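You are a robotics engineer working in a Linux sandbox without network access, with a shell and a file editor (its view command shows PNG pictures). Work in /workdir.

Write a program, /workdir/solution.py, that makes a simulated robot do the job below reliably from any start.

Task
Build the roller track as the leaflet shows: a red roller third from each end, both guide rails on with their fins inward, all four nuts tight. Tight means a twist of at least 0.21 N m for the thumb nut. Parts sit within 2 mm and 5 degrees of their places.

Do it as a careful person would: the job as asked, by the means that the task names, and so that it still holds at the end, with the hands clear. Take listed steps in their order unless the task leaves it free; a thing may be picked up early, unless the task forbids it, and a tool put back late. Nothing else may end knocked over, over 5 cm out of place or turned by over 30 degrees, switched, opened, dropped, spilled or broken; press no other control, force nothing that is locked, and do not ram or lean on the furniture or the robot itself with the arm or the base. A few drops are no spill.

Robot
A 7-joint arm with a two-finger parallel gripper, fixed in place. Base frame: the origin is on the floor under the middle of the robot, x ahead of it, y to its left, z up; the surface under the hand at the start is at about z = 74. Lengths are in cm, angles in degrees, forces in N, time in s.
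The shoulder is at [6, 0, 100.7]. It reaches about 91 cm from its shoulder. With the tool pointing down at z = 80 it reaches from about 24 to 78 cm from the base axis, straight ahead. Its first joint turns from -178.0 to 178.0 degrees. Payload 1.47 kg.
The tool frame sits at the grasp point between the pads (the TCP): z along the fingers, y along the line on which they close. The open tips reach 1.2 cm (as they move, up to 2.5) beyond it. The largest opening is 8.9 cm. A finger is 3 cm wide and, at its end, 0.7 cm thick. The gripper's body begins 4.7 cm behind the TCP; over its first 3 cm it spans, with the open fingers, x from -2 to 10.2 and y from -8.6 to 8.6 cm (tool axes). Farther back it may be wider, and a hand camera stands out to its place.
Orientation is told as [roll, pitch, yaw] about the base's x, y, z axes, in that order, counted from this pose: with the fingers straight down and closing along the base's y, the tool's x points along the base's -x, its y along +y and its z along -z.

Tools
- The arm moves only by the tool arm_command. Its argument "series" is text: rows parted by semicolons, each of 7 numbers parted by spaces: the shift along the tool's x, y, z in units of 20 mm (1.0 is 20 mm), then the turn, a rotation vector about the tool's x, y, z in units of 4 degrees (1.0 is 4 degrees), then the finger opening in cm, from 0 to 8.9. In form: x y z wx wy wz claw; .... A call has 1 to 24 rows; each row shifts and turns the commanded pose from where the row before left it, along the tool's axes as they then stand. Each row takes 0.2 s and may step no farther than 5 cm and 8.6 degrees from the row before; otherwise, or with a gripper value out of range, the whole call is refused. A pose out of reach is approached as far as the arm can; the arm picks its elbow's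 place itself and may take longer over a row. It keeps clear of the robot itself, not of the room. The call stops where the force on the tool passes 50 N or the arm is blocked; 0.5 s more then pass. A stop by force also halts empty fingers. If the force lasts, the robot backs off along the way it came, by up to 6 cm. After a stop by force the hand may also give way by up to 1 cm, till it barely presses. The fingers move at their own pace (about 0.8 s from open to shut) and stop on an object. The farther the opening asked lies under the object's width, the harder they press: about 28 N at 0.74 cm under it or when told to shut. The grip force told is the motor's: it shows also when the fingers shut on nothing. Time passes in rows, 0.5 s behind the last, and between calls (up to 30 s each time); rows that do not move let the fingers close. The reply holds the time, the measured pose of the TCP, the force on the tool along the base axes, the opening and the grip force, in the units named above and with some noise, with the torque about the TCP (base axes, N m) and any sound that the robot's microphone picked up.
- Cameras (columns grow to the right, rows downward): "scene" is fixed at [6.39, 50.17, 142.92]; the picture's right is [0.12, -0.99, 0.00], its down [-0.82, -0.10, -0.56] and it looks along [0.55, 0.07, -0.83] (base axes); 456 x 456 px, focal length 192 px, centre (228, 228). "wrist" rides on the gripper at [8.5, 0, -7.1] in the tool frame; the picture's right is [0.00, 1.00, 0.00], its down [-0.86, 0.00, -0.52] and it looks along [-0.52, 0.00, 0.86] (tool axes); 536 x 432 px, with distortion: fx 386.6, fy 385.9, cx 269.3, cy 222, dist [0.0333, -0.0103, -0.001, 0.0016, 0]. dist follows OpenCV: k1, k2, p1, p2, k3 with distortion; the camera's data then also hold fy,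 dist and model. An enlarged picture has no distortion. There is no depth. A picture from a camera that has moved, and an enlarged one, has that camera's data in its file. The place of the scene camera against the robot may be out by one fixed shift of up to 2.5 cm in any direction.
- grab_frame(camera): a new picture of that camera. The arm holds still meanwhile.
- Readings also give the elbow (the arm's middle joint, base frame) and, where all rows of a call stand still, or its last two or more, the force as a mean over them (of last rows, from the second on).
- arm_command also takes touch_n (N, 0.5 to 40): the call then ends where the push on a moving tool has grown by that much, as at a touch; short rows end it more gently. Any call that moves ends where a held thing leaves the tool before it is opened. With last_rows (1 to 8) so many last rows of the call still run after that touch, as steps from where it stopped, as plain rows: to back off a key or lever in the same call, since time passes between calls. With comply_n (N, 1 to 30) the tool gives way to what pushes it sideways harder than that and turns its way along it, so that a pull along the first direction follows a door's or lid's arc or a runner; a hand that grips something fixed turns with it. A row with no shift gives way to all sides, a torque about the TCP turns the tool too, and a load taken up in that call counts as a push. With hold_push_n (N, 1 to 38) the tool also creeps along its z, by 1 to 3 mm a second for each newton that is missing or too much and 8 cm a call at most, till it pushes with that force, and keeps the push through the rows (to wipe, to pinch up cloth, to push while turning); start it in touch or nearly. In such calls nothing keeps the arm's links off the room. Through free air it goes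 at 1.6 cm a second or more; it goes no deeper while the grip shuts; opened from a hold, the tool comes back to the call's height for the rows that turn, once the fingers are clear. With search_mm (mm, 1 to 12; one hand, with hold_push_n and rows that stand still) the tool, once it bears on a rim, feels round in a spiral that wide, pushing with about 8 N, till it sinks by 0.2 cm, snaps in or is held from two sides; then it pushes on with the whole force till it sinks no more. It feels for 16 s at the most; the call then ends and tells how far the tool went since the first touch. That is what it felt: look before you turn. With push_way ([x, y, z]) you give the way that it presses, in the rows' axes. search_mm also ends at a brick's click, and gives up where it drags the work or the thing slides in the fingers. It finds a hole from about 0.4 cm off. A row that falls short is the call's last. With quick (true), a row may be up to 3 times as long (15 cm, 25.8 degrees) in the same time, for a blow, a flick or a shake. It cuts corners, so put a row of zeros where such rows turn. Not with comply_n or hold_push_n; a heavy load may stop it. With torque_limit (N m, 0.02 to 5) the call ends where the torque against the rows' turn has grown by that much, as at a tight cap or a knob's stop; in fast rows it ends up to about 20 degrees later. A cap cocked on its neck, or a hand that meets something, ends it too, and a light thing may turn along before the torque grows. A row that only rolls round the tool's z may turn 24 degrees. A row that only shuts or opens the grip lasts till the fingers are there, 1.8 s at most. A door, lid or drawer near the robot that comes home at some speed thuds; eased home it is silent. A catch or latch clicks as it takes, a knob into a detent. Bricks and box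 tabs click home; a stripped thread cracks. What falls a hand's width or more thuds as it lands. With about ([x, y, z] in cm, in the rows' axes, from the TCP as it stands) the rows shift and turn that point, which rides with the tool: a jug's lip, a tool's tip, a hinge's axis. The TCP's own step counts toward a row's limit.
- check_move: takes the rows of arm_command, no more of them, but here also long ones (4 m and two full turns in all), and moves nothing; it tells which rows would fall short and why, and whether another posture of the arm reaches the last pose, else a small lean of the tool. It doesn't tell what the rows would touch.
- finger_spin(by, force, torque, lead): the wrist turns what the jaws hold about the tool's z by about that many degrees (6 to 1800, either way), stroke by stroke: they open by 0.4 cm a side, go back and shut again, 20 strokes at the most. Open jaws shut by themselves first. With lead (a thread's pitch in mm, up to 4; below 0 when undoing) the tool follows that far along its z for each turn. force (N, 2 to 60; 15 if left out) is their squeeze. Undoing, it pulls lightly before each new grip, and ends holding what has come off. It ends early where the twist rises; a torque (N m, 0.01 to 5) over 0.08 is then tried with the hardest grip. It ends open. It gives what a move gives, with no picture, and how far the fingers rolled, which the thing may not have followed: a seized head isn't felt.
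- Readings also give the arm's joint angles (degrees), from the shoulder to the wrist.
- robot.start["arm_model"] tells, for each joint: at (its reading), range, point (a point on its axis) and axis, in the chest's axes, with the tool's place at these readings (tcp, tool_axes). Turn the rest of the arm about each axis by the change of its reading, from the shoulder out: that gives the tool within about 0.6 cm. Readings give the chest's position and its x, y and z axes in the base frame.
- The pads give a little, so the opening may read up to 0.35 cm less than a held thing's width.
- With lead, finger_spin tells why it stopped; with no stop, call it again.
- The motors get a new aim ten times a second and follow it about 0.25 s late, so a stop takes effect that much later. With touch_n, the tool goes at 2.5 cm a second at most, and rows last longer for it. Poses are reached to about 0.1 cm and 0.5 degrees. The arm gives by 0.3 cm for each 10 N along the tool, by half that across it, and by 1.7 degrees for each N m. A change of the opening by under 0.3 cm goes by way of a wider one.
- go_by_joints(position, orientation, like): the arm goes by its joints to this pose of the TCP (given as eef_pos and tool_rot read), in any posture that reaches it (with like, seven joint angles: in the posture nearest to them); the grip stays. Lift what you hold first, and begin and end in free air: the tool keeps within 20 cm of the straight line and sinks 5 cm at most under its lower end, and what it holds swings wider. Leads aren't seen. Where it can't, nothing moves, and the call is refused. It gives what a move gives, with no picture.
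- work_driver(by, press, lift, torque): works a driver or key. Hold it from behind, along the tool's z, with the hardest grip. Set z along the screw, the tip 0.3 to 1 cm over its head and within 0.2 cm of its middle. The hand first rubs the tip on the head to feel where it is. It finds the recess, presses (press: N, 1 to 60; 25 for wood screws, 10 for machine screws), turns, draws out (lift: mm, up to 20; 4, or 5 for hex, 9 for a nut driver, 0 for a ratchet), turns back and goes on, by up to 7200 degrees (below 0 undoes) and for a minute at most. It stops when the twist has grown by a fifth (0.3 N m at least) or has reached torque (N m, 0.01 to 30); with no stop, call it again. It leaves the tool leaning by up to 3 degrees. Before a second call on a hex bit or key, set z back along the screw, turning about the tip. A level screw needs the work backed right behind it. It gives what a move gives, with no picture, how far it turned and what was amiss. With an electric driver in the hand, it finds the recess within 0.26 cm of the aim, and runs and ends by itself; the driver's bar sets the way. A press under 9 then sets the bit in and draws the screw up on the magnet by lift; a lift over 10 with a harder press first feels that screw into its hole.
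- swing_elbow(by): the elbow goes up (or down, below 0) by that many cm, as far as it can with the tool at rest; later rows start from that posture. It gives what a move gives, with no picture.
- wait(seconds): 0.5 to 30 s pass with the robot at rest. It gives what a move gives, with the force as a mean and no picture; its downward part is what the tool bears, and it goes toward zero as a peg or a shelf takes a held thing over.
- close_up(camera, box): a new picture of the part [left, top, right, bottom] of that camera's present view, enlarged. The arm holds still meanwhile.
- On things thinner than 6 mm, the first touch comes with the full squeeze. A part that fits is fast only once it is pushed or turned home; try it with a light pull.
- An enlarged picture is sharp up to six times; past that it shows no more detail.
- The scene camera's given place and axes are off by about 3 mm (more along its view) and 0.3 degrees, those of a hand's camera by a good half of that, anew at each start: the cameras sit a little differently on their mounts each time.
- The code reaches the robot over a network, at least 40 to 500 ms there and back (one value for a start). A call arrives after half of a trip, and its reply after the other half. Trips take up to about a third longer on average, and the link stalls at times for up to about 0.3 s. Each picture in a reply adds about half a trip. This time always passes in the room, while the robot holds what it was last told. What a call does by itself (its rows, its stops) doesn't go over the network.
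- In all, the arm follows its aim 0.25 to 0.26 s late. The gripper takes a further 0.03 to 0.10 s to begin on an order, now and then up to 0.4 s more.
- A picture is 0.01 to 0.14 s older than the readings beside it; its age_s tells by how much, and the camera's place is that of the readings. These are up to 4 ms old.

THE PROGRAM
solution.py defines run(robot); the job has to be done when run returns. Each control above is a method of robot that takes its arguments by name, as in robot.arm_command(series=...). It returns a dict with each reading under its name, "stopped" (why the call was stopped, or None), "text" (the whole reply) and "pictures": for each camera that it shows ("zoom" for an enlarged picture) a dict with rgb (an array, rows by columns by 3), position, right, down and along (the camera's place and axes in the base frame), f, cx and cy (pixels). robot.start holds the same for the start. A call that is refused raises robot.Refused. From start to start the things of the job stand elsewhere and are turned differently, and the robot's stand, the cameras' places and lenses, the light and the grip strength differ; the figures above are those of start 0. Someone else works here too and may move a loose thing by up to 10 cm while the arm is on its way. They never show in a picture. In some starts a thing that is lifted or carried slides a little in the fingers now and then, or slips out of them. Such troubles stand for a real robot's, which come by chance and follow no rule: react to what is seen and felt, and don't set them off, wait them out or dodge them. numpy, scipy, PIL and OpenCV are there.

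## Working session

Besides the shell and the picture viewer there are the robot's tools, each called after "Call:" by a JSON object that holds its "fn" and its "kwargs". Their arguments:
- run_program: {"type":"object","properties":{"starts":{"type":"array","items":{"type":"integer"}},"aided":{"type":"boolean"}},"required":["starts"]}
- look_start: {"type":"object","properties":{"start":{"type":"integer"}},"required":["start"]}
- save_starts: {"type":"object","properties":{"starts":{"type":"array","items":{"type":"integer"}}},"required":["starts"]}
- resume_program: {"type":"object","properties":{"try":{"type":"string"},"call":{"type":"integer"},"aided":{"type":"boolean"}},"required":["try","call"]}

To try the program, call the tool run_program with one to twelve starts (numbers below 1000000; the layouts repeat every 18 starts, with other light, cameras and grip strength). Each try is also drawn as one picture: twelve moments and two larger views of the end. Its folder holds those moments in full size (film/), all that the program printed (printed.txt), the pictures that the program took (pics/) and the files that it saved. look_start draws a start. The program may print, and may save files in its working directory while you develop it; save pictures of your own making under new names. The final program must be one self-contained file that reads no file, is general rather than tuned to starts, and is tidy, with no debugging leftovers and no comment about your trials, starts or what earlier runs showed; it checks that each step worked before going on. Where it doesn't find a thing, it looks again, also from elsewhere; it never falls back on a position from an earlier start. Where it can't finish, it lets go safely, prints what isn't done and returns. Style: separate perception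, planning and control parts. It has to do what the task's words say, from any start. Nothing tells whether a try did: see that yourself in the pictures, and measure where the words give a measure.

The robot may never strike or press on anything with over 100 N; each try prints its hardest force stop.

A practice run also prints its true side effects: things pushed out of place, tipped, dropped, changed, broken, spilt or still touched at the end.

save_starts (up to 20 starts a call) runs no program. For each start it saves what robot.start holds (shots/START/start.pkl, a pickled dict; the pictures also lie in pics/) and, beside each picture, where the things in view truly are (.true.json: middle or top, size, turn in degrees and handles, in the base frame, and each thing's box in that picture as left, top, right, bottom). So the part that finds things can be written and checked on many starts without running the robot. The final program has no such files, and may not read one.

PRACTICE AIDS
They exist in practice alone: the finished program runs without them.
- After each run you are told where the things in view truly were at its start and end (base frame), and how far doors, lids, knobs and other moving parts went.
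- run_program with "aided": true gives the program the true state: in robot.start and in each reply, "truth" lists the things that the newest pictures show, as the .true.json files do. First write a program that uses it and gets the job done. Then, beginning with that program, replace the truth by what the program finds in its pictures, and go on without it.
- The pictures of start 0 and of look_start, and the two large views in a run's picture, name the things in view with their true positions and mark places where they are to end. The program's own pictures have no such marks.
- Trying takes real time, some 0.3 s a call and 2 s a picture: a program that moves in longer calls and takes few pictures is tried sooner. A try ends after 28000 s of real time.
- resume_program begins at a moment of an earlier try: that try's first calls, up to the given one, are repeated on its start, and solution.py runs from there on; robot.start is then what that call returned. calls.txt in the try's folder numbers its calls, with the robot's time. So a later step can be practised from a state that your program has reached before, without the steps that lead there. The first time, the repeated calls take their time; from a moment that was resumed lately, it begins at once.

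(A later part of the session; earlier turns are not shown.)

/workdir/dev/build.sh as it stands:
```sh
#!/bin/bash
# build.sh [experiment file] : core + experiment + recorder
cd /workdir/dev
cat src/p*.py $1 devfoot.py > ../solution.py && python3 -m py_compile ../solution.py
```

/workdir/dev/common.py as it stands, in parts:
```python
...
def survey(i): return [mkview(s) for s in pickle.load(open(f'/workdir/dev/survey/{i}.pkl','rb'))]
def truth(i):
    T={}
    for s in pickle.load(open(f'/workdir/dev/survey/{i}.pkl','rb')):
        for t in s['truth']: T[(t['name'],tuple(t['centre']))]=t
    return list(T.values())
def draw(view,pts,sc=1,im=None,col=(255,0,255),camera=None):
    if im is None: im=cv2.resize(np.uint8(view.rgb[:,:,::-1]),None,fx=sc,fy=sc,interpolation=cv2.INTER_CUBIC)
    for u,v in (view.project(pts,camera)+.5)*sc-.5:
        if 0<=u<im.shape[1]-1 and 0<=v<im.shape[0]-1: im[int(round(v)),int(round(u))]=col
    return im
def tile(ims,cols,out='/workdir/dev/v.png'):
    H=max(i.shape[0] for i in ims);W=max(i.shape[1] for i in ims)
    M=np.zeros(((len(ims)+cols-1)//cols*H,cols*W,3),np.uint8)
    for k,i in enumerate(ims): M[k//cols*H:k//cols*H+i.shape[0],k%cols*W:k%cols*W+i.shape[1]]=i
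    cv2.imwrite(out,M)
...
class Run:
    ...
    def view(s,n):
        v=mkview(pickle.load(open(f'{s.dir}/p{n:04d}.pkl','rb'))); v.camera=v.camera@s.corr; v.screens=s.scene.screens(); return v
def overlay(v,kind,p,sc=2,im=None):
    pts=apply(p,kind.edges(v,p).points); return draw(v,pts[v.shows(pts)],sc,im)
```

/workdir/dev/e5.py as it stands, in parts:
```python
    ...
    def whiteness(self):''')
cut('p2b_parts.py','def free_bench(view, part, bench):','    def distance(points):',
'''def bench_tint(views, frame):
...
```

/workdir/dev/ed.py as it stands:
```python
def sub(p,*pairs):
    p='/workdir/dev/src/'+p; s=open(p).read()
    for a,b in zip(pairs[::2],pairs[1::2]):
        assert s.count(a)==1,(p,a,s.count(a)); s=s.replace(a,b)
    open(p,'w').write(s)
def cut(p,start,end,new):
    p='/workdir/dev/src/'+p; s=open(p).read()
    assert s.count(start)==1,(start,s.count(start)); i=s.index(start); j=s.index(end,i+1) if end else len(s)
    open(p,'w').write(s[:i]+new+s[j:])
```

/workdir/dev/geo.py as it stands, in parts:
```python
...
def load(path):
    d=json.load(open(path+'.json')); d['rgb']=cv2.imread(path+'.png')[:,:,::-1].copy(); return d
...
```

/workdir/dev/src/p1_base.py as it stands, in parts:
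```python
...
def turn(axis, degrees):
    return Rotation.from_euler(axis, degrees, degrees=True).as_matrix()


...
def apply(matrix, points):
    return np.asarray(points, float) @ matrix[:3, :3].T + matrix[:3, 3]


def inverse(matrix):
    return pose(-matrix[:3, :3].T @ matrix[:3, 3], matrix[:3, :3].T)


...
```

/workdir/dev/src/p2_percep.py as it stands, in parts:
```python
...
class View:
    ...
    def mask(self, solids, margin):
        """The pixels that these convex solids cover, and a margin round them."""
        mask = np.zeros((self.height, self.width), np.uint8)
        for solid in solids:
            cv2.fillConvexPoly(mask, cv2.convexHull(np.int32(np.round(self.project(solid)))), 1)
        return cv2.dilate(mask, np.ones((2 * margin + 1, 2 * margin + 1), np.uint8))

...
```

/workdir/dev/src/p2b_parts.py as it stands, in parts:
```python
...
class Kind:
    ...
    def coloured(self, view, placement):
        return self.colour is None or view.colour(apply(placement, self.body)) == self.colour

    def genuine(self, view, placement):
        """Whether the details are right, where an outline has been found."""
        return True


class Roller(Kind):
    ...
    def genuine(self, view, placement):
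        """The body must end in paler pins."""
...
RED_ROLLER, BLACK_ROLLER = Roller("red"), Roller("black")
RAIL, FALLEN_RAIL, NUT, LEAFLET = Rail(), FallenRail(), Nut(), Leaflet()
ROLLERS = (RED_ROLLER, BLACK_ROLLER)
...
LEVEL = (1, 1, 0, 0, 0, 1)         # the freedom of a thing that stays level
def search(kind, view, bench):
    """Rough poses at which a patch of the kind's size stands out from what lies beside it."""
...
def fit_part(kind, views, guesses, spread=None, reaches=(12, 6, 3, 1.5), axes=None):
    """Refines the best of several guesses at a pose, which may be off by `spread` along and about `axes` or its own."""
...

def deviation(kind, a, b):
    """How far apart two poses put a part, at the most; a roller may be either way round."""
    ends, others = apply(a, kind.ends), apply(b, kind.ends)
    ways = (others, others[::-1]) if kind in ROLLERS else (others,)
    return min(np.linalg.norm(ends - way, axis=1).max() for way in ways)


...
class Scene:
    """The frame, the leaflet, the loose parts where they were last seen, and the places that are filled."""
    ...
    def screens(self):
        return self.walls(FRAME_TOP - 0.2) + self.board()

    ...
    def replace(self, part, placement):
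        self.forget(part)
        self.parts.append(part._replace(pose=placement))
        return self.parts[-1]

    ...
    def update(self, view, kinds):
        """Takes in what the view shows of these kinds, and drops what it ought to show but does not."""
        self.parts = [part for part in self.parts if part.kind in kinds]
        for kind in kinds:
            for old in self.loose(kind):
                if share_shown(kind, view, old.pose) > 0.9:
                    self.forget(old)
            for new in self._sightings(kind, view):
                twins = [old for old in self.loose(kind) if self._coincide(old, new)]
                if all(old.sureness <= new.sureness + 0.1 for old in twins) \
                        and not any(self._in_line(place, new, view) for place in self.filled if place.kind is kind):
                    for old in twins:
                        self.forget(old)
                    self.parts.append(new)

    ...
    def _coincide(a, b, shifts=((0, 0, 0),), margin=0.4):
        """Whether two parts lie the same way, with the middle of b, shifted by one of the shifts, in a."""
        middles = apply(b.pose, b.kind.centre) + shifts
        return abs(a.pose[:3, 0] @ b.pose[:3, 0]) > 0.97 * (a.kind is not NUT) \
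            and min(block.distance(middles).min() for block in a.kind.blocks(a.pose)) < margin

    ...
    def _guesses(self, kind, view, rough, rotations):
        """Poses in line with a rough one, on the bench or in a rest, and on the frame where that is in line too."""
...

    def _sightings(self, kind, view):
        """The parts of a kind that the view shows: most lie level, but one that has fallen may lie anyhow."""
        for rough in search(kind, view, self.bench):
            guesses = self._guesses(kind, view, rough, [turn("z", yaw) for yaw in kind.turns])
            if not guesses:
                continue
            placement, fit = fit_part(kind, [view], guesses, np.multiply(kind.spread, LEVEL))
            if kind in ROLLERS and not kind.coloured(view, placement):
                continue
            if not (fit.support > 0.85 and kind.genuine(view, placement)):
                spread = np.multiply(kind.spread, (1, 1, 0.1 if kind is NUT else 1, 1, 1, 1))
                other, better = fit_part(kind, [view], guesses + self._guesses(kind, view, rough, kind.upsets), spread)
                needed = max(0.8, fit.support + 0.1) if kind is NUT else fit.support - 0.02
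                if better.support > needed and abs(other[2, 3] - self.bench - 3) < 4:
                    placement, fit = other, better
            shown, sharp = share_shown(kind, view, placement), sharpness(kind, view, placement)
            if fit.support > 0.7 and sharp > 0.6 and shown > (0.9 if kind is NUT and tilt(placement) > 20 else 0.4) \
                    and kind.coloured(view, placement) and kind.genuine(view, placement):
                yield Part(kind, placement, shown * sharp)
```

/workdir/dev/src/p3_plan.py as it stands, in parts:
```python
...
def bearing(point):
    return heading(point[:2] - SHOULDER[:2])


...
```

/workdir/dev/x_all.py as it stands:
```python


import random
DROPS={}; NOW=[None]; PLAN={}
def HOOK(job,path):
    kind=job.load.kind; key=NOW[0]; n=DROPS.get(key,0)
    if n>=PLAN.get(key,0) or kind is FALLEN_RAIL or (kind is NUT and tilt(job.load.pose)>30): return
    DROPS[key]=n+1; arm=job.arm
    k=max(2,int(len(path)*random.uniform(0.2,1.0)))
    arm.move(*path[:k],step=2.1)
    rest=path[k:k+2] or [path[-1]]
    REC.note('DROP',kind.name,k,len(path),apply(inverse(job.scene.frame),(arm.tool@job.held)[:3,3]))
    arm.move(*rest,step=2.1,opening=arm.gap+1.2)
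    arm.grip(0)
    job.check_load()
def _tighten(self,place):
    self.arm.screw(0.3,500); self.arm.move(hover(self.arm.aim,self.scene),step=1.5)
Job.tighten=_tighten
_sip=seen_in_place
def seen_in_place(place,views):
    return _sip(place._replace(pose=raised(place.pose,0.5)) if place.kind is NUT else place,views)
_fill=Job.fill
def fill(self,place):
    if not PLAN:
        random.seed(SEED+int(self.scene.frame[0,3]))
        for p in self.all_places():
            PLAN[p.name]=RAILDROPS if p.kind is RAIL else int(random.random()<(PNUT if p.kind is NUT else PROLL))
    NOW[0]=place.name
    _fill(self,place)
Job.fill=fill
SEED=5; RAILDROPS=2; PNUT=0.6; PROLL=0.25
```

```bash
cd /workdir/dev; cat t_scene.py; echo ------; cat t_plan.py; echo -----; cat t_false.py
```

```text
from common import *
F=pickle.load(open('frames.pkl','rb'))
nm={'red roller':'brake roller','black roller':'roller','rail':'guide rail','nut':'thumb nut'}
def getframe(i):
    f=F[i].copy()
    if f[:2,1]@(f[:2,3]-SHOULDER[:2])<0: f=f@flat_pose(0,0,0,180)
    f[2,3]=74; return f
out={}
for i in eval(sys.argv[1]):
    f=getframe(i); V=survey(i); az=bearing(f[:3,3]); V.sort(key=lambda v:abs(bearing(v.tool[:3,3])-az)); t0=time.time()
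    S=Scene(f); S.leaflet=find_leaflet(V[:3],f)
    for v in V[:3]:
        v.screens=S.screens(); S.update(v,(RED_ROLLER,BLACK_ROLLER,RAIL,NUT))
    msg=[]
    for kind in (RED_ROLLER,BLACK_ROLLER,RAIL,NUT):
        T=[t['centre'] for t in truth(i) if t['name']==nm[kind.name]]; P=S.loose(kind)
        D=np.array([[np.hypot(*(apply(p.pose,kind.centre)[:2]-t[:2])) for t in T] for p in P]).reshape(len(P),len(T))
        msg.append(f"{kind.name[:4]} {len(P)}/{len(T)} {D.min(1)[D.min(1)<2].max():.1f}")
        msg+=[f"FALSE{p.pose[:3,3].round(0)}{p.shown:.1f}" for p,d in zip(P,D.min(1)) if d>=2]+[f"MISS{t}" for t,d in zip(T,D.min(0)) if d>=2]
    print(i,*msg,round(time.time()-t0,1),flush=True)
    pickle.dump((f,S.leaflet,[(p.kind.name,p.pose,p.shown) for p in S.parts]),open(f'survey/scene{i}.pkl','wb'))
------
from common import *
K={k.name:k for k in (RED_ROLLER,BLACK_ROLLER,RAIL,NUT)}
for i in eval(sys.argv[1]):
    f,l,parts=pickle.load(open(f'survey/scene{i}.pkl','rb')); S=Scene(f); S.leaflet=l
    S.parts=[Part(K[n],p,s) for n,p,s in parts if s>.85 or n=='rail' and s>.62]
    out=[]; t0=time.time()
    for kind in (RED_ROLLER,BLACK_ROLLER,RAIL,NUT):
        for p in sorted(S.loose(kind),key=lambda p:spacing(p.pose,f)*(-1 if kind is RAIL else 1)):
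            g=choose_grasp(p,S,S.obstacles(but=p))
            if g is None:
                d=choose_drag(p,S); out.append(f'{kind.name}:DRAG {None if d is None else (f[:3,:3].T@d.shift).round(1)} {None if d is None else round(tilt(d.tool@pose(rotation=HAND_DOWN)))}')
            elif kind not in ROLLERS or g.cost>1.6:
                out.append(f'{kind.name[:4]} r{spacing(p.pose,pose(SHOULDER)):.0f} lean{tilt(g.tool@pose(rotation=HAND_DOWN)):.0f} tw{twist(g.tool):.0f} room{hand_room(g.tool,g.opening,S.obstacles(but=p)):.1f} c{g.cost:.1f};')
            S.forget(p)
    print(i,*out,round(time.time()-t0,1),flush=True)
-----
from common import *
K={k.name:k for k in (RED_ROLLER,BLACK_ROLLER,RAIL,NUT)}
nm={'red roller':'brake roller','black roller':'roller','rail':'guide rail','nut':'thumb nut'}
ims=[]
for i in range(18):
    f,l,parts=pickle.load(open(f'survey/scene{i}.pkl','rb')); V=survey(i); az=bearing(f[:3,3]); V.sort(key=lambda v:abs(bearing(v.tool[:3,3])-az))
    for n,p,s in parts:
        k=K[n]; T=np.array([t['centre'] for t in truth(i) if t['name']==nm[n]]); c=apply(p,k.centre)
        if np.linalg.norm(T[:,:2]-c[:2],axis=1).min()>1.5 or (k is NUT and tilt(p)>10):
            v=min(V[:3],key=lambda v:abs(share_shown(k,v,p)-s)-.001*fit_part(k,[v],[p],np.multiply(k.spread,.01),(2,))[1].support*300)
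            im=overlay(v,k,p,2); u,w=(v.project(c[None])[0]*2).astype(int)
            im=cv2.copyMakeBorder(im,300,300,300,300,0)[w+150:w+450,u+150:u+450].copy(); cv2.putText(im,f'{i} {n} {s:.1f} t{tilt(p):.0f}',(3,18),0,.6,(0,0,255),2); ims.append(im)
tile(ims,5)
```

```bash
cd /workdir/dev; sed -i 's/p\.shown/p.sureness/g' t_scene.py; sed -i 's/choose_drag(p,S)/choose_drag(p,S,[])/' t_plan.py; (python3 t_scene.py 'range(9)' > o0.txt 2>&1 &  python3 t_scene.py 'range(9,18)' > o1.txt 2>&1; wait); cat o0.txt o1.txt; python3 t_plan.py 'range(18)' 2>&1 | cut -c1-420
```

```text
0 red  2/2 0.2 blac 9/8 0.3 FALSE[32. 17. 76.]0.6 rail 2/2 0.4 nut 4/4 0.2 33.7
1 red  2/2 0.2 blac 9/8 0.2 FALSE[32. 17. 76.]0.6 rail 2/2 0.1 nut 4/4 0.1 35.2
2 red  2/2 0.4 blac 8/8 0.2 rail 2/2 0.1 nut 4/4 0.2 33.5
3 red  2/2 0.3 blac 8/8 0.3 rail 2/2 0.2 nut 4/4 0.3 39.6
4 red  2/2 0.4 blac 8/8 0.4 rail 2/2 0.3 nut 4/4 0.3 37.0
5 red  2/2 0.3 blac 8/8 0.4 rail 2/2 0.1 nut 4/4 0.4 29.4
6 red  2/2 0.4 blac 8/8 0.5 rail 2/2 0.5 nut 4/4 0.5 31.3
7 red  2/2 0.3 blac 8/8 0.3 rail 2/2 0.2 nut 4/4 0.4 30.4
8 red  2/2 0.3 blac 9/8 0.3 FALSE[32. 17. 76.]0.6 rail 2/2 0.3 nut 4/4 0.2 33.8
9 red  2/2 0.3 blac 8/8 0.3 rail 2/2 0.5 nut 4/4 0.4 34.8
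10 red  2/2 0.2 blac 9/8 0.3 FALSE[32. 17. 76.]0.6 rail 2/2 0.3 nut 4/4 0.4 30.0
11 red  2/2 0.6 blac 9/8 0.6 FALSE[49. 25. 78.]0.5 rail 2/2 0.5 nut 4/4 0.6 30.2
12 red  2/2 0.1 blac 8/8 0.2 rail 3/2 0.4 nut 4/4 0.2 42.8
13 red  2/2 0.2 blac 8/8 0.2 rail 2/2 0.1 nut 4/4 0.2 38.4
14 red  2/2 0.2 blac 9/8 0.3 FALSE[51. 47. 76.]0.5 rail 2/2 0.2 nut 4/4 0.3 32.9
15 red  2/2 0.2 blac 8/8 0.2 rail 2/2 0.5 nut 4/4 0.2 29.9
16 red  2/2 0.1 blac 9/8 0.2 FALSE[32. 17. 76.]0.6 rail 2/2 0.1 nut 4/4 0.2 30.1
17 red  2/2 0.3 blac 8/8 0.3 rail 2/2 0.3 nut 4/4 0.2 30.1
0 red  r50 lean0 tw-9 room0.5 c1.9; rail r68 lean0 tw81 room3.2 c0.4; rail r63 lean0 tw-87 room0.4 c1.3; nut r67 lean0 tw0 room1.6 c0.0; nut r66 lean0 tw0 room3.8 c0.0; nut r73 lean10 tw0 room3.0 c4.2; nut r77 lean20 tw-0 room2.4 c5.5; 0.3
1 rail r68 lean0 tw-83 room1.4 c0.4; rail r65 lean0 tw-82 room2.1 c0.4; nut r36 lean0 tw0 room1.8 c0.0; nut r65 lean0 tw0 room3.4 c0.0; nut r83 lean50 tw-40 room0.8 c10.0; nut r76 lean15 tw-0 room2.2 c4.9; 0.5
2 rail r57 lean0 tw-77 room2.9 c0.4; rail:DRAG [6.  0.7 0. ] 0 nut r48 lean0 tw0 room3.0 c0.0; nut r52 lean0 tw0 room1.1 c0.0; nut r55 lean0 tw0 room1.9 c0.0; nut r71 lean5 tw0 room2.2 c3.6; 6.1
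3 rail r63 lean0 tw-68 room3.0 c0.3; rail:DRAG [0. 1. 0.] 0 nut r70 lean0 tw0 room3.0 c0.0; nut r69 lean0 tw70 room0.7 c0.3; nut r64 lean0 tw-0 room2.2 c0.0; nut r75 lean15 tw0 room2.2 c4.9; 0.5
4 rail r72 lean6 tw94 room3.0 c1.5; rail r64 lean0 tw-81 room1.9 c0.4; nut r66 lean0 tw0 room2.0 c0.0; nut r65 lean0 tw0 room0.9 c0.0; nut r66 lean0 tw0 room2.2 c0.0; nut r74 lean15 tw0 room2.2 c4.9; 0.4
5 rail r65 lean0 tw68 room3.0 c0.3; rail r60 lean0 tw-95 room0.7 c0.9; nut r58 lean0 tw0 room3.0 c0.0; nut r70 lean5 tw0 room3.1 c3.6; nut r75 lean15 tw0 room2.2 c4.9; 0.4
6 rail r64 lean0 tw75 room3.0 c0.4; rail r56 lean0 tw-80 room0.5 c0.9; nut r61 lean0 tw0 room3.0 c0.0; nut r63 lean0 tw0 room3.0 c0.0; nut r69 lean0 tw0 room3.0 c0.0; nut r49 lean0 tw0 room2.2 c0.0; 0.3
7 rail r72 lean6 tw87 room3.0 c1.5; nut r66 lean0 tw0 room3.0 c0.0; nut r71 lean5 tw0 room3.0 c3.6; nut r79 lean25 tw0 room3.0 c6.1; nut r68 lean0 tw-0 room2.2 c0.0; 0.3
8 rail r70 lean6 tw-82 room2.7 c1.4; rail r64 lean0 tw-78 room2.0 c0.4; nut r64 lean0 tw0 room2.0 c0.0; nut r65 lean0 tw-0 room3.2 c0.0; nut r78 lean20 tw0 room2.9 c5.5; nut r83 lean35 tw0 room2.2 c7.4; 0.5
9 rail r66 lean0 tw-92 room3.0 c0.5; rail:DRAG [0.1 1.  0. ] 0 nut r55 lean0 tw0 room3.1 c0.0; nut r61 lean0 tw0 room3.0 c0.0; nut r70 lean0 tw0 room1.6 c0.0; nut r69 lean0 tw-0 room2.2 c0.0; 0.4
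10 rail r69 lean0 tw85 room3.2 c0.4; rail r62 lean0 tw75 room0.7 c0.4; nut r64 lean0 tw0 room3.7 c0.0; nut r66 lean0 tw0 room3.0 c0.0; nut r64 lean0 tw0 room2.2 c0.0; nut r74 lean15 tw0 room2.2 c4.9; 0.3
11 rail r74 lean12 tw-83 room3.3 c2.4; rail r70 lean0 tw94 room0.9 c0.5; nut r45 lean0 tw0 room1.9 c0.0; nut r67 lean0 tw0 room3.0 c0.0; nut r78 lean20 tw0 room3.0 c5.5; nut r79 lean25 tw0 room2.2 c6.1; 0.4
12 rail:DRAG None None rail r68 lean5 tw-84 room3.0 c12.2; rail r62 lean12 tw-74 room0.2 c4.2; nut r65 lean0 tw0 room3.0 c0.0; nut r69 lean0 tw0 room3.0 c0.0; nut r70 lean0 tw0 room3.0 c0.0; nut r60 lean0 tw0 room2.2 c0.0; 2.3
13 rail r65 lean0 tw-76 room4.0 c0.4; rail r60 lean0 tw-74 room1.6 c0.3; nut r33 lean0 tw0 room3.1 c0.0; nut r63 lean0 tw0 room3.0 c0.0; nut r70 lean0 tw0 room3.0 c0.0; nut r78 lean20 tw0 room3.0 c5.5; 0.3
14 rail r72 lean6 tw-93 room2.6 c1.5; rail r67 lean0 tw86 room0.4 c1.6; nut r75 lean15 tw0 room3.0 c4.9; nut r71 lean5 tw0 room3.0 c3.6; nut r68 lean0 tw0 room2.2 c0.0; nut r83 lean35 tw0 room2.2 c7.4; 0.4
15 blac r49 lean0 tw65 room0.4 c1.6; rail r65 lean0 tw-79 room2.5 c0.4; rail r60 lean17 tw89 room0.6 c0.7; nut r56 lean0 tw50 room0.7 c0.2; nut r68 lean0 tw0 room3.0 c0.0; nut r64 lean0 tw0 room2.2 c0.0; nut r74 lean10 tw0 room2.2 c4.2; 0.5
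16 red  r46 lean0 tw18 room0.6 c1.7; rail r69 lean6 tw81 room1.8 c1.4; rail r64 lean0 tw-73 room1.6 c0.3; nut r37 lean0 tw0 room3.1 c0.0; nut r66 lean0 tw0 room3.1 c0.0; nut r69 lean0 tw0 room3.0 c0.0; nut r79 lean25 tw0 room2.2 c6.1; 0.3
17 rail r72 lean6 tw-84 room3.0 c1.4; nut r41 lean0 tw0 room3.1 c0.0; nut r73 lean10 tw0 room4.9 c4.2; nut r74 lean15 tw-0 room3.0 c4.9; nut r76 lean15 tw0 room2.2 c4.9; 0.4
```

```bash
cd /workdir/dev; cat > t21.py <<'EOF'
from common import *
K={k.name:k for k in (RED_ROLLER,BLACK_ROLLER,RAIL,NUT)}
ims=[]
for i in (12,7,17,2):
    f,l,parts=pickle.load(open(f'survey/scene{i}.pkl','rb')); V=survey(i); az=bearing(f[:3,3]); V.sort(key=lambda v:abs(bearing(v.tool[:3,3])-az))
    v=V[0]; im=None
    for n,p,s in parts:
        if n=='rail':
            q=inverse(f)@p; print(i,q[:3,3].round(1),Rotation.from_matrix(q[:3,:3]).as_euler('xyz',degrees=True).round(0),round(s,2)); im=overlay(v,RAIL,p,2,im)
    print([(t['centre'],t.get('turn')) for t in truth(i) if t['name']=='guide rail'])
    ims.append(im[:560])
tile(ims,2)
EOF
python3 t21.py
```

```text
12 [-8.1 17.6  1.3] [131.   5. 177.] 0.91
12 [-7.9 18.1  0. ] [-0.  0. -1.] 0.92
12 [ 0.4 10.7  0. ] [   0.    0. -177.] 0.9
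[([53.5, 38.8, 75.1], None), ([53.2, 50.4, 75.1], None)]
7 [-2.4 10.2  0. ] [  0.  -0. 178.] 0.49
7 [ 3.8 15.8  0. ] [-0. -0. -4.] 0.82
[([54.6, 43.9, 75.1], None), ([63.4, 43.9, 75.1], None)]
17 [-2.7  9.9  0. ] [  0.  -0. 179.] 0.48
17 [-3.4 15.9  0. ] [-0.  0.  2.] 0.81
[([50.6, 47.3, 75.1], None), ([54.9, 52.5, 75.1], None)]
2 [ 0.1 17.7  0. ] [-0. -0. -0.] 0.84
2 [-0.4 11.8  1.3] [173.   2.   7.] 0.95
[([56.2, -4.5, 75.1], None), ([62.7, -5.0, 75.1], None)]
```

View /workdir/dev/v.png

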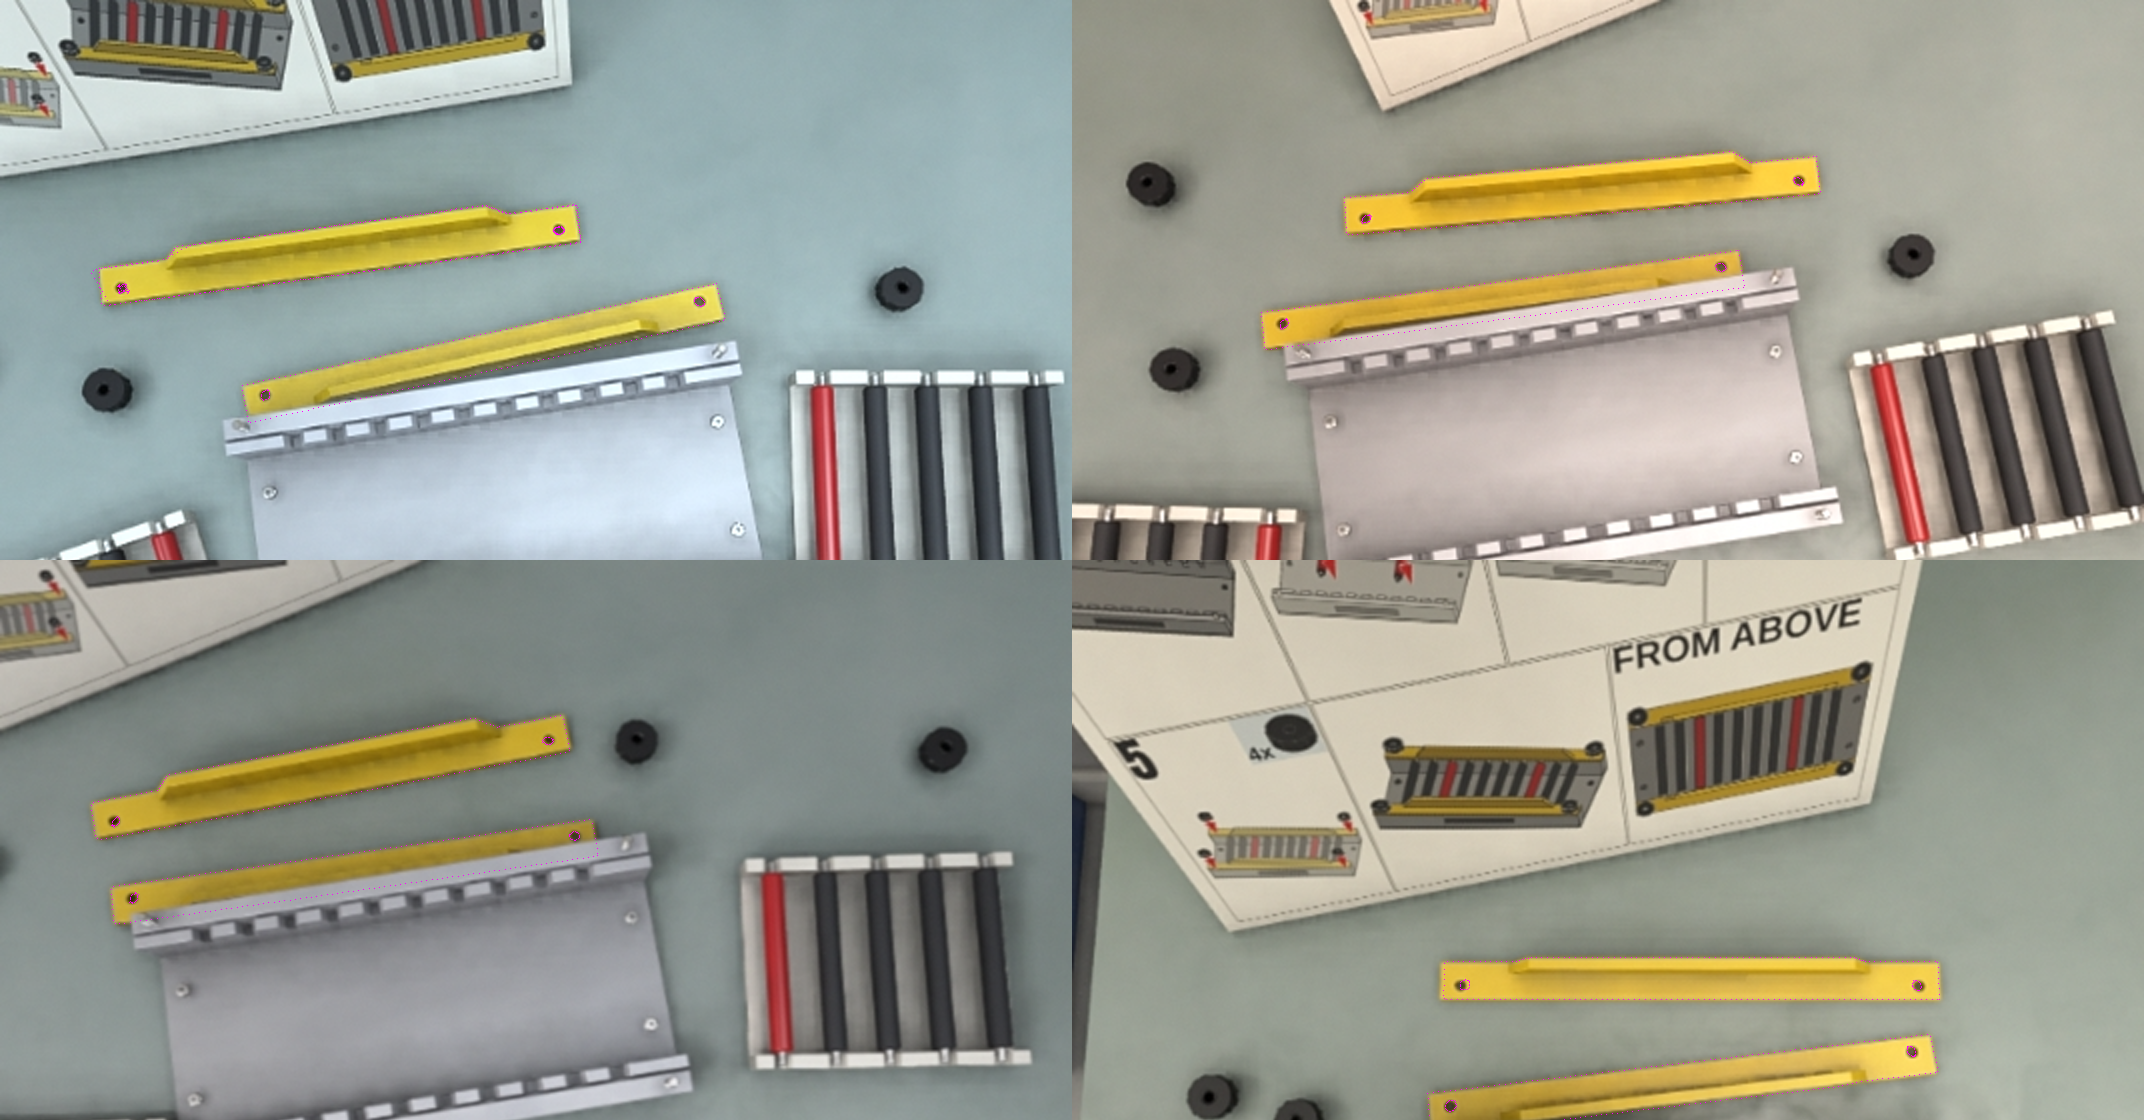

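```bash
cd /workdir/dev; python3 - <<'EOF'
exec(open('ed.py').read())
sub('p2b_parts.py','''def deviation(kind, a, b):''','''def overlap(view, a, b):
    """The share of the pixels of two parts that they have in common."""
    first, second = (view.mask([apply(part.pose, solid) for solid in part.kind.solids], 0) for part in (a, b))
    return np.sum(first & second) / max(1, np.sum(first | second))


def deviation(kind, a, b):''',
'''if self._coincide(old, new)]''','''if self._coincide(old, new) or overlap(view, old, new) > 0.7]''',
'''            if not (fit.support > 0.85 and kind.genuine(view, placement)):
                spread = np.multiply(kind.spread, (1, 1, 0.1 if kind is NUT else 1, 1, 1, 1))
                other, better = fit_part(kind, [view], guesses + self._guesses(kind, view, rough, kind.upsets), spread)
''','''            for others in ([] if kind is NUT else guesses, guesses + self._guesses(kind, view, rough, kind.upsets)):
                if not others or fit.support > 0.85 and kind.genuine(view, placement):
                    continue
                spread = np.multiply(kind.spread, (1, 1, 0.1 if kind is NUT else 1, 1, 1, 1))
                other, better = fit_part(kind, [view], others, spread)
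''')
EOF
grep -n "for others in" -B8 -A14 src/p2b_parts.py; cat t16.py
```

```text
604-        """The parts of a kind that the view shows: most lie level, but one that has fallen may lie anyhow."""
605-        for rough in search(kind, view, self.bench):
606-            guesses = self._guesses(kind, view, rough, [turn("z", yaw) for yaw in kind.turns])
607-            if not guesses:
608-                continue
609-            placement, fit = fit_part(kind, [view], guesses, np.multiply(kind.spread, LEVEL))
610-            if kind in ROLLERS and not kind.coloured(view, placement):
611-                continue
612:            for others in ([] if kind is NUT else guesses, guesses + self._guesses(kind, view, rough, kind.upsets)):
613-                if not others or fit.support > 0.85 and kind.genuine(view, placement):
614-                    continue
615-                spread = np.multiply(kind.spread, (1, 1, 0.1 if kind is NUT else 1, 1, 1, 1))
616-                other, better = fit_part(kind, [view], others, spread)
617-                needed = max(0.8, fit.support + 0.1) if kind is NUT else fit.support - 0.02
618-                if better.support > needed and abs(other[2, 3] - self.bench - 3) < 4:
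619-                    placement, fit = other, better
620-            shown, sharp = share_shown(kind, view, placement), sharpness(kind, view, placement)
621-            if fit.support > 0.7 and sharp > 0.6 and shown > (0.9 if kind is NUT and tilt(placement) > 20 else 0.4) \
622-                    and kind.coloured(view, placement) and kind.genuine(view, placement):
623-                yield Part(kind, placement, shown * sharp)
from common import *
def show(run,ns,kind=RAIL):
    R=Run(run); L=inverse(R.frame); ims=[]
    for n in ns:
        v=R.view(n); S=Scene(R.frame); t=time.time(); ro=search(kind,v,S.bench); S.update(v,[kind]); im=None
        print(run,n,len(ro),round(time.time()-t,1),[((L@p.pose)[:3,3].round(1).tolist(),round(heading((L@p.pose)[:3,0])),round(tilt(p.pose)),round(float(p.sureness),2)) for p in S.parts],flush=True)
        im=draw(v,np.zeros((0,3)))
        for p,c in zip(S.parts,[(255,0,255),(255,0,0),(0,0,255),(0,255,0)]):
            pts=apply(p.pose,kind.edges(v,p.pose).points); draw(v,pts[v.shows(pts)],1,im,c)
        ims.append(im)
    return ims
if __name__=='__main__':
    if sys.argv[1]=='a': show('020_start31',[321,340,342,362,375,403,431,449,367])
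    else: show('020_start25',[316,318,322,324,329,432,436,480,548,550])
```

```bash
cd /workdir/dev; python3 - <<'EOF'
exec(open('ed.py').read())
cut('p2b_parts.py','''    def _sightings(self, kind, view):''','''            shown, sharp = share_shown''','''    def _sightings(self, kind, view):
        """The parts of a kind that the view shows: most lie level, but one that has fallen may lie anyhow."""
        upright = [turn("z", yaw) for yaw in kind.turns]
        spread = np.multiply(kind.spread, (1, 1, 0.1 if kind is NUT else 1, 1, 1, 1))
        for rough in search(kind, view, self.bench):
            guesses = self._guesses(kind, view, rough, upright)
            if not guesses:
                continue
            placement, fit = fit_part(kind, [view], guesses, spread * LEVEL)
            if kind in ROLLERS and not kind.coloured(view, placement):
                continue
            for upsets in ([], kind.upsets) if kind is RAIL else (kind.upsets,):
                if fit.support > 0.85 and kind.genuine(view, placement):
                    break
                other, better = fit_part(kind, [view], guesses + self._guesses(kind, view, rough, upsets), spread)
                needed = max(0.8, fit.support + 0.1) if kind is NUT else fit.support - 0.02
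                if better.support > needed and abs(other[2, 3] - self.bench - 3) < 4:
                    placement, fit = other, better
''')
EOF
(python3 t16.py a > o0.txt 2>&1 & python3 t16.py b > o1.txt 2>&1; wait); cat o0.txt o1.txt;  (python3 t_scene.py '[12,7]' > o0.txt 2>&1 &  python3 t_scene.py '[2,17]' > o1.txt 2>&1; wait); cat o0.txt o1.txt; python3 t21.py
```

```text
020_start31 321 4 4.7 [([2.4, 19.2, 0.0], 0, 0, 0.99), ([2.6, 13.4, 0.0], -180, 0, 0.92)]
020_start31 340 4 5.6 [([1.9, 11.3, 1.0], 0, 133, 0.83), ([3.2, 13.8, 0.5], 179, 7, 0.88)]
020_start31 342 4 5.3 [([1.9, 11.3, 1.0], 0, 134, 0.82), ([2.6, 13.8, 0.0], 179, 0, 0.93)]
020_start31 362 4 5.6 [([1.9, 11.3, 1.0], 0, 135, 0.83), ([2.6, 13.8, 0.0], 179, 0, 0.93)]
020_start31 375 4 6.6 [([2.0, 12.7, 1.0], -1, 135, 0.76), ([2.1, 15.0, 0.3], 179, 4, 0.9)]
020_start31 403 4 5.8 [([2.0, 12.7, 1.0], -1, 135, 0.77), ([2.1, 15.0, 0.2], 179, 4, 0.91)]
020_start31 431 4 4.7 [([2.0, 12.7, 1.0], -1, 135, 0.79), ([2.1, 15.0, 0.2], 179, 5, 0.89)]
020_start31 449 4 4.4 [([2.0, 12.7, 1.0], -1, 135, 0.77), ([2.1, 15.0, 0.3], 179, 5, 0.91)]
020_start31 367 4 6.3 [([1.8, 11.2, 0.9], 0, 134, 0.76), ([2.4, 13.8, 0.6], 179, 2, 0.7)]
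020_start25 316 7 9.3 [([-2.4, 10.2, 0.3], 179, 5, 0.92), ([1.7, 9.5, 2.9], -20, 76, 0.7)]
020_start25 318 8 11.4 [([0.8, 10.0, 4.0], -20, 76, 0.71), ([-2.3, 10.2, 0.3], 178, 4, 0.92)]
020_start25 322 7 10.0 [([1.6, 10.1, 3.3], 160, 161, 0.9), ([-2.5, 10.3, 0.4], 179, 5, 0.91)]
020_start25 324 8 9.6 [([1.7, 9.5, 2.8], -20, 72, 0.74), ([-2.3, 10.2, 0.3], 178, 4, 0.91)]
020_start25 329 6 8.9 [([4.6, 7.8, 5.7], -19, 84, 0.52), ([-2.5, 10.2, 0.3], 178, 2, 0.65), ([1.6, 10.1, 3.0], -20, 20, 0.78)]
020_start25 432 6 6.8 [([-0.9, 10.9, 1.1], 178, 135, 0.86), ([-2.5, -7.3, 3.6], 0, 0, 0.66)]
020_start25 436 4 5.8 [([-1.0, 10.9, 1.1], 178, 136, 0.86)]
020_start25 480 3 5.4 [([-0.6, 3.2, 3.2], -172, 90, 0.88), ([0.3, -7.3, 3.6], 0, 0, 0.75)]
020_start25 548 2 2.8 [([-0.0, -7.4, 3.6], 0, 0, 0.92), ([-0.1, -1.5, 3.6], 0, 0, 1.0)]
020_start25 550 4 3.3 [([2.8, -7.4, 3.6], 0, 0, 0.71), ([3.0, -0.8, 3.6], 180, 0, 0.7)]
12 red  2/2 0.1 blac 8/8 0.2 rail 2/2 0.0 nut 4/4 0.2 31.0
7 red  2/2 0.3 blac 8/8 0.3 rail 2/2 0.2 nut 4/4 0.4 16.2
2 red  2/2 0.4 blac 8/8 0.2 rail 2/2 0.7 nut 4/4 0.2 26.9
17 red  2/2 0.3 blac 8/8 0.3 rail 2/2 0.3 nut 4/4 0.2 16.5
12 [-7.9 18.1  0. ] [-0.  0. -1.] 0.92
12 [ 0.4 10.7  0. ] [   0.    0. -177.] 0.9
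[([53.5, 38.8, 75.1], None), ([53.2, 50.4, 75.1], None)]
7 [-2.4 10.2  0. ] [  0.  -0. 178.] 0.49
7 [ 3.8 15.8  0. ] [-0. -0. -4.] 0.82
[([54.6, 43.9, 75.1], None), ([63.4, 43.9, 75.1], None)]
17 [-2.7  9.9  0. ] [  0.  -0. 179.] 0.48
17 [-3.4 15.9  0. ] [-0.  0.  2.] 0.81
[([50.6, 47.3, 75.1], None), ([54.9, 52.5, 75.1], None)]
2 [ 0.1 17.7  0. ] [-0. -0. -0.] 0.84
2 [ 0.2 11.8  2.4] [   0.  -11. -173.] 0.94
[([56.2, -4.5, 75.1], None), ([62.7, -5.0, 75.1], None)]
```

```bash
cd /workdir/dev; cat > t22.py <<'EOF'
from common import *
i=2
f,l,parts=pickle.load(open(f'survey/scene{i}.pkl','rb')); V=survey(i); az=bearing(f[:3,3]); V.sort(key=lambda v:abs(bearing(v.tool[:3,3])-az))
S=Scene(f); S.leaflet=l; ims=[]
_fp=fit_part
def fit_part(*a,**k):
    p,ft=_fp(*a,**k); q=inverse(f)@p; print('      fit',len(a[2]),q[:3,3].round(1),Rotation.from_matrix(q[:3,:3]).as_euler('xyz',degrees=True).round(0),round(ft.support,2),ft.found); return p,ft
import common; common.fit_part=fit_part
for v in V[:3]:
    v.screens=S.screens(); im=draw(v,np.zeros((0,3)),2)
    for p in S._sightings(RAIL,v):
        q=inverse(f)@p.pose; print(q[:3,3].round(1),Rotation.from_matrix(q[:3,:3]).as_euler('xyz',degrees=True).round(0),round(p.sureness,2)); overlay(v,RAIL,p.pose,2,im)
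    print(); ims.append(im)
tile(ims,2)
EOF
python3 t22.py
```

```text
      fit 6 [ 0.1 17.7  0. ] [-0. -0. -0.] 0.94 235
[ 0.1 17.7  0. ] [-0. -0. -0.] 0.84
      fit 6 [-0.4 11.8  0. ] [   0.    0. -173.] 0.7 172
      fit 6 [ 0.2 11.8  2.4] [   0.  -11. -173.] 0.94 239
[ 0.2 11.8  2.4] [   0.  -11. -173.] 0.94

      fit 6 [ 8.8 17.8  0. ] [-0.  0. -0.] 0.52 99
      fit 6 [ 8.8 18.   1.1] [ -1.   5. 179.] 0.49 99
      fit 30 [ 7.3 17.3  1.1] [ 134.   -1. -180.] 0.51 100
      fit 6 [-0.  17.8  0. ] [-0. -0.  0.] 0.97 142
[-0.  17.8  0. ] [-0. -0.  0.] 0.55
      fit 6 [ 9.6 17.8  0. ] [-0.  0. -0.] 0.46 96
      fit 6 [10.  14.9 11.2] [  -4.   -3. -179.] 0.46 98
      fit 30 [ 8.3 17.4  1. ] [ 134.   -2. -179.] 0.48 97
      fit 6 [ 5.  12.6  0. ] [  -0.    0. -173.] 0.52 73
      fit 6 [ 5.  12.   1.8] [  -1.    2. -174.] 0.52 74
      fit 30 [ 4.2 11.8 -0.2] [ 157.   -3. -172.] 0.56 79

      fit 6 [-68.4   7.4   0. ] [ -0.   0. -13.] 0.33 73
      fit 6 [-64.7   6.5   0.1] [ -2.  -0. -13.] 0.43 130
      fit 30 [-64.9   6.6   1.9] [ -2.  -8. -13.] 0.46 144
      fit 6 [-82.7   8.1  -0. ] [   0.    0. -180.] 0.31 40
      fit 6 [-83.3   8.3  -1.4] [   1.    2. -180.] 0.32 41
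      fit 30 [-83.2   8.3   1.4] [-85.  -1.  -4.] 0.36 45
      fit 6 [-67.4  21.7   0. ] [ 0.  0. 33.] 0.0 0
      fit 6 [-68.8  21.4   0.9] [-0. -0. 34.] 0.03 1
      fit 30 [-67.7  20.3   2.4] [  -1.    8. -143.] 0.13 14
```

View /workdir/dev/v.png

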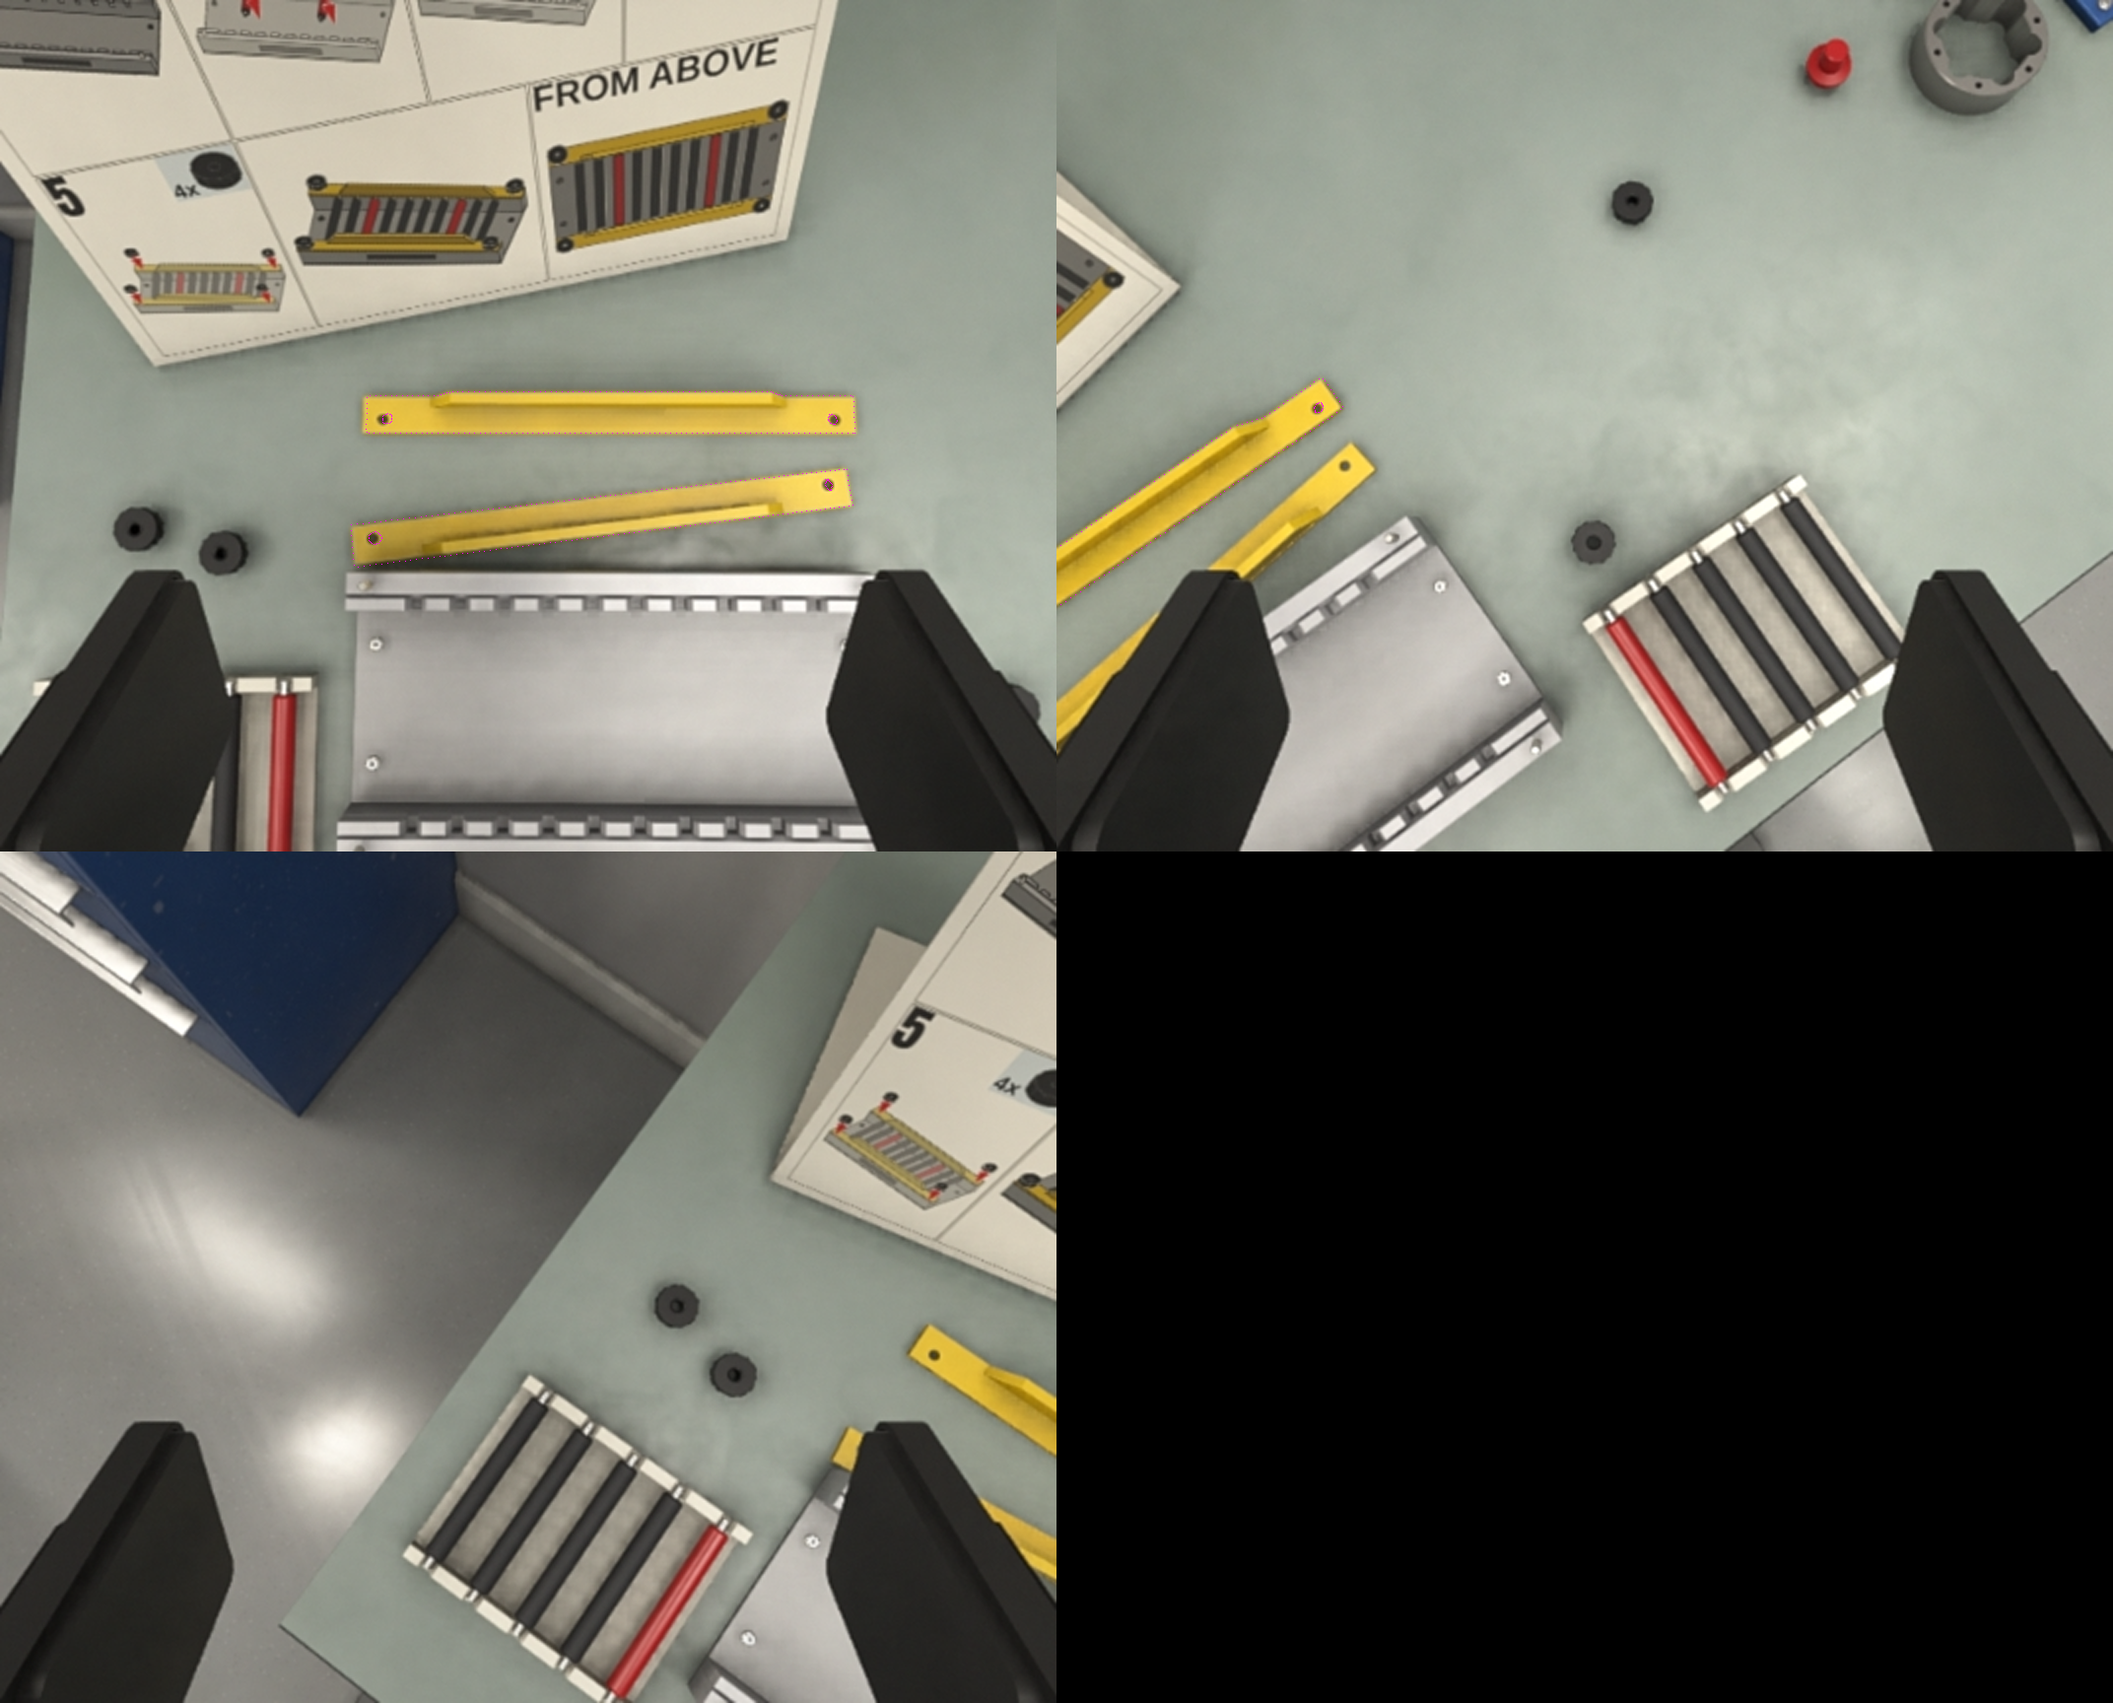

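```bash
cd /workdir/dev; python3 - <<'EOF'
s=open('x_all.py').read()
s=s.replace('''def fill(self,place):
''','''def fill(self,vacant):
    place=vacant[0]
''').replace('''    NOW[0]=place.name
    _fill(self,place)''','''    NOW[0]=place.name if place.kind is not RAIL else ('near guide rail' if len(vacant)==2 else 'far guide rail')
    _fill(self,vacant)''').replace('SEED=5; RAILDROPS=2; PNUT=0.6; PROLL=0.25','SEED=11; RAILDROPS=1; PNUT=0.6; PROLL=0.25')
open('x_all.py','w').write(s)
EOF
./build.sh x_all.py
```

```text
(no output)
```

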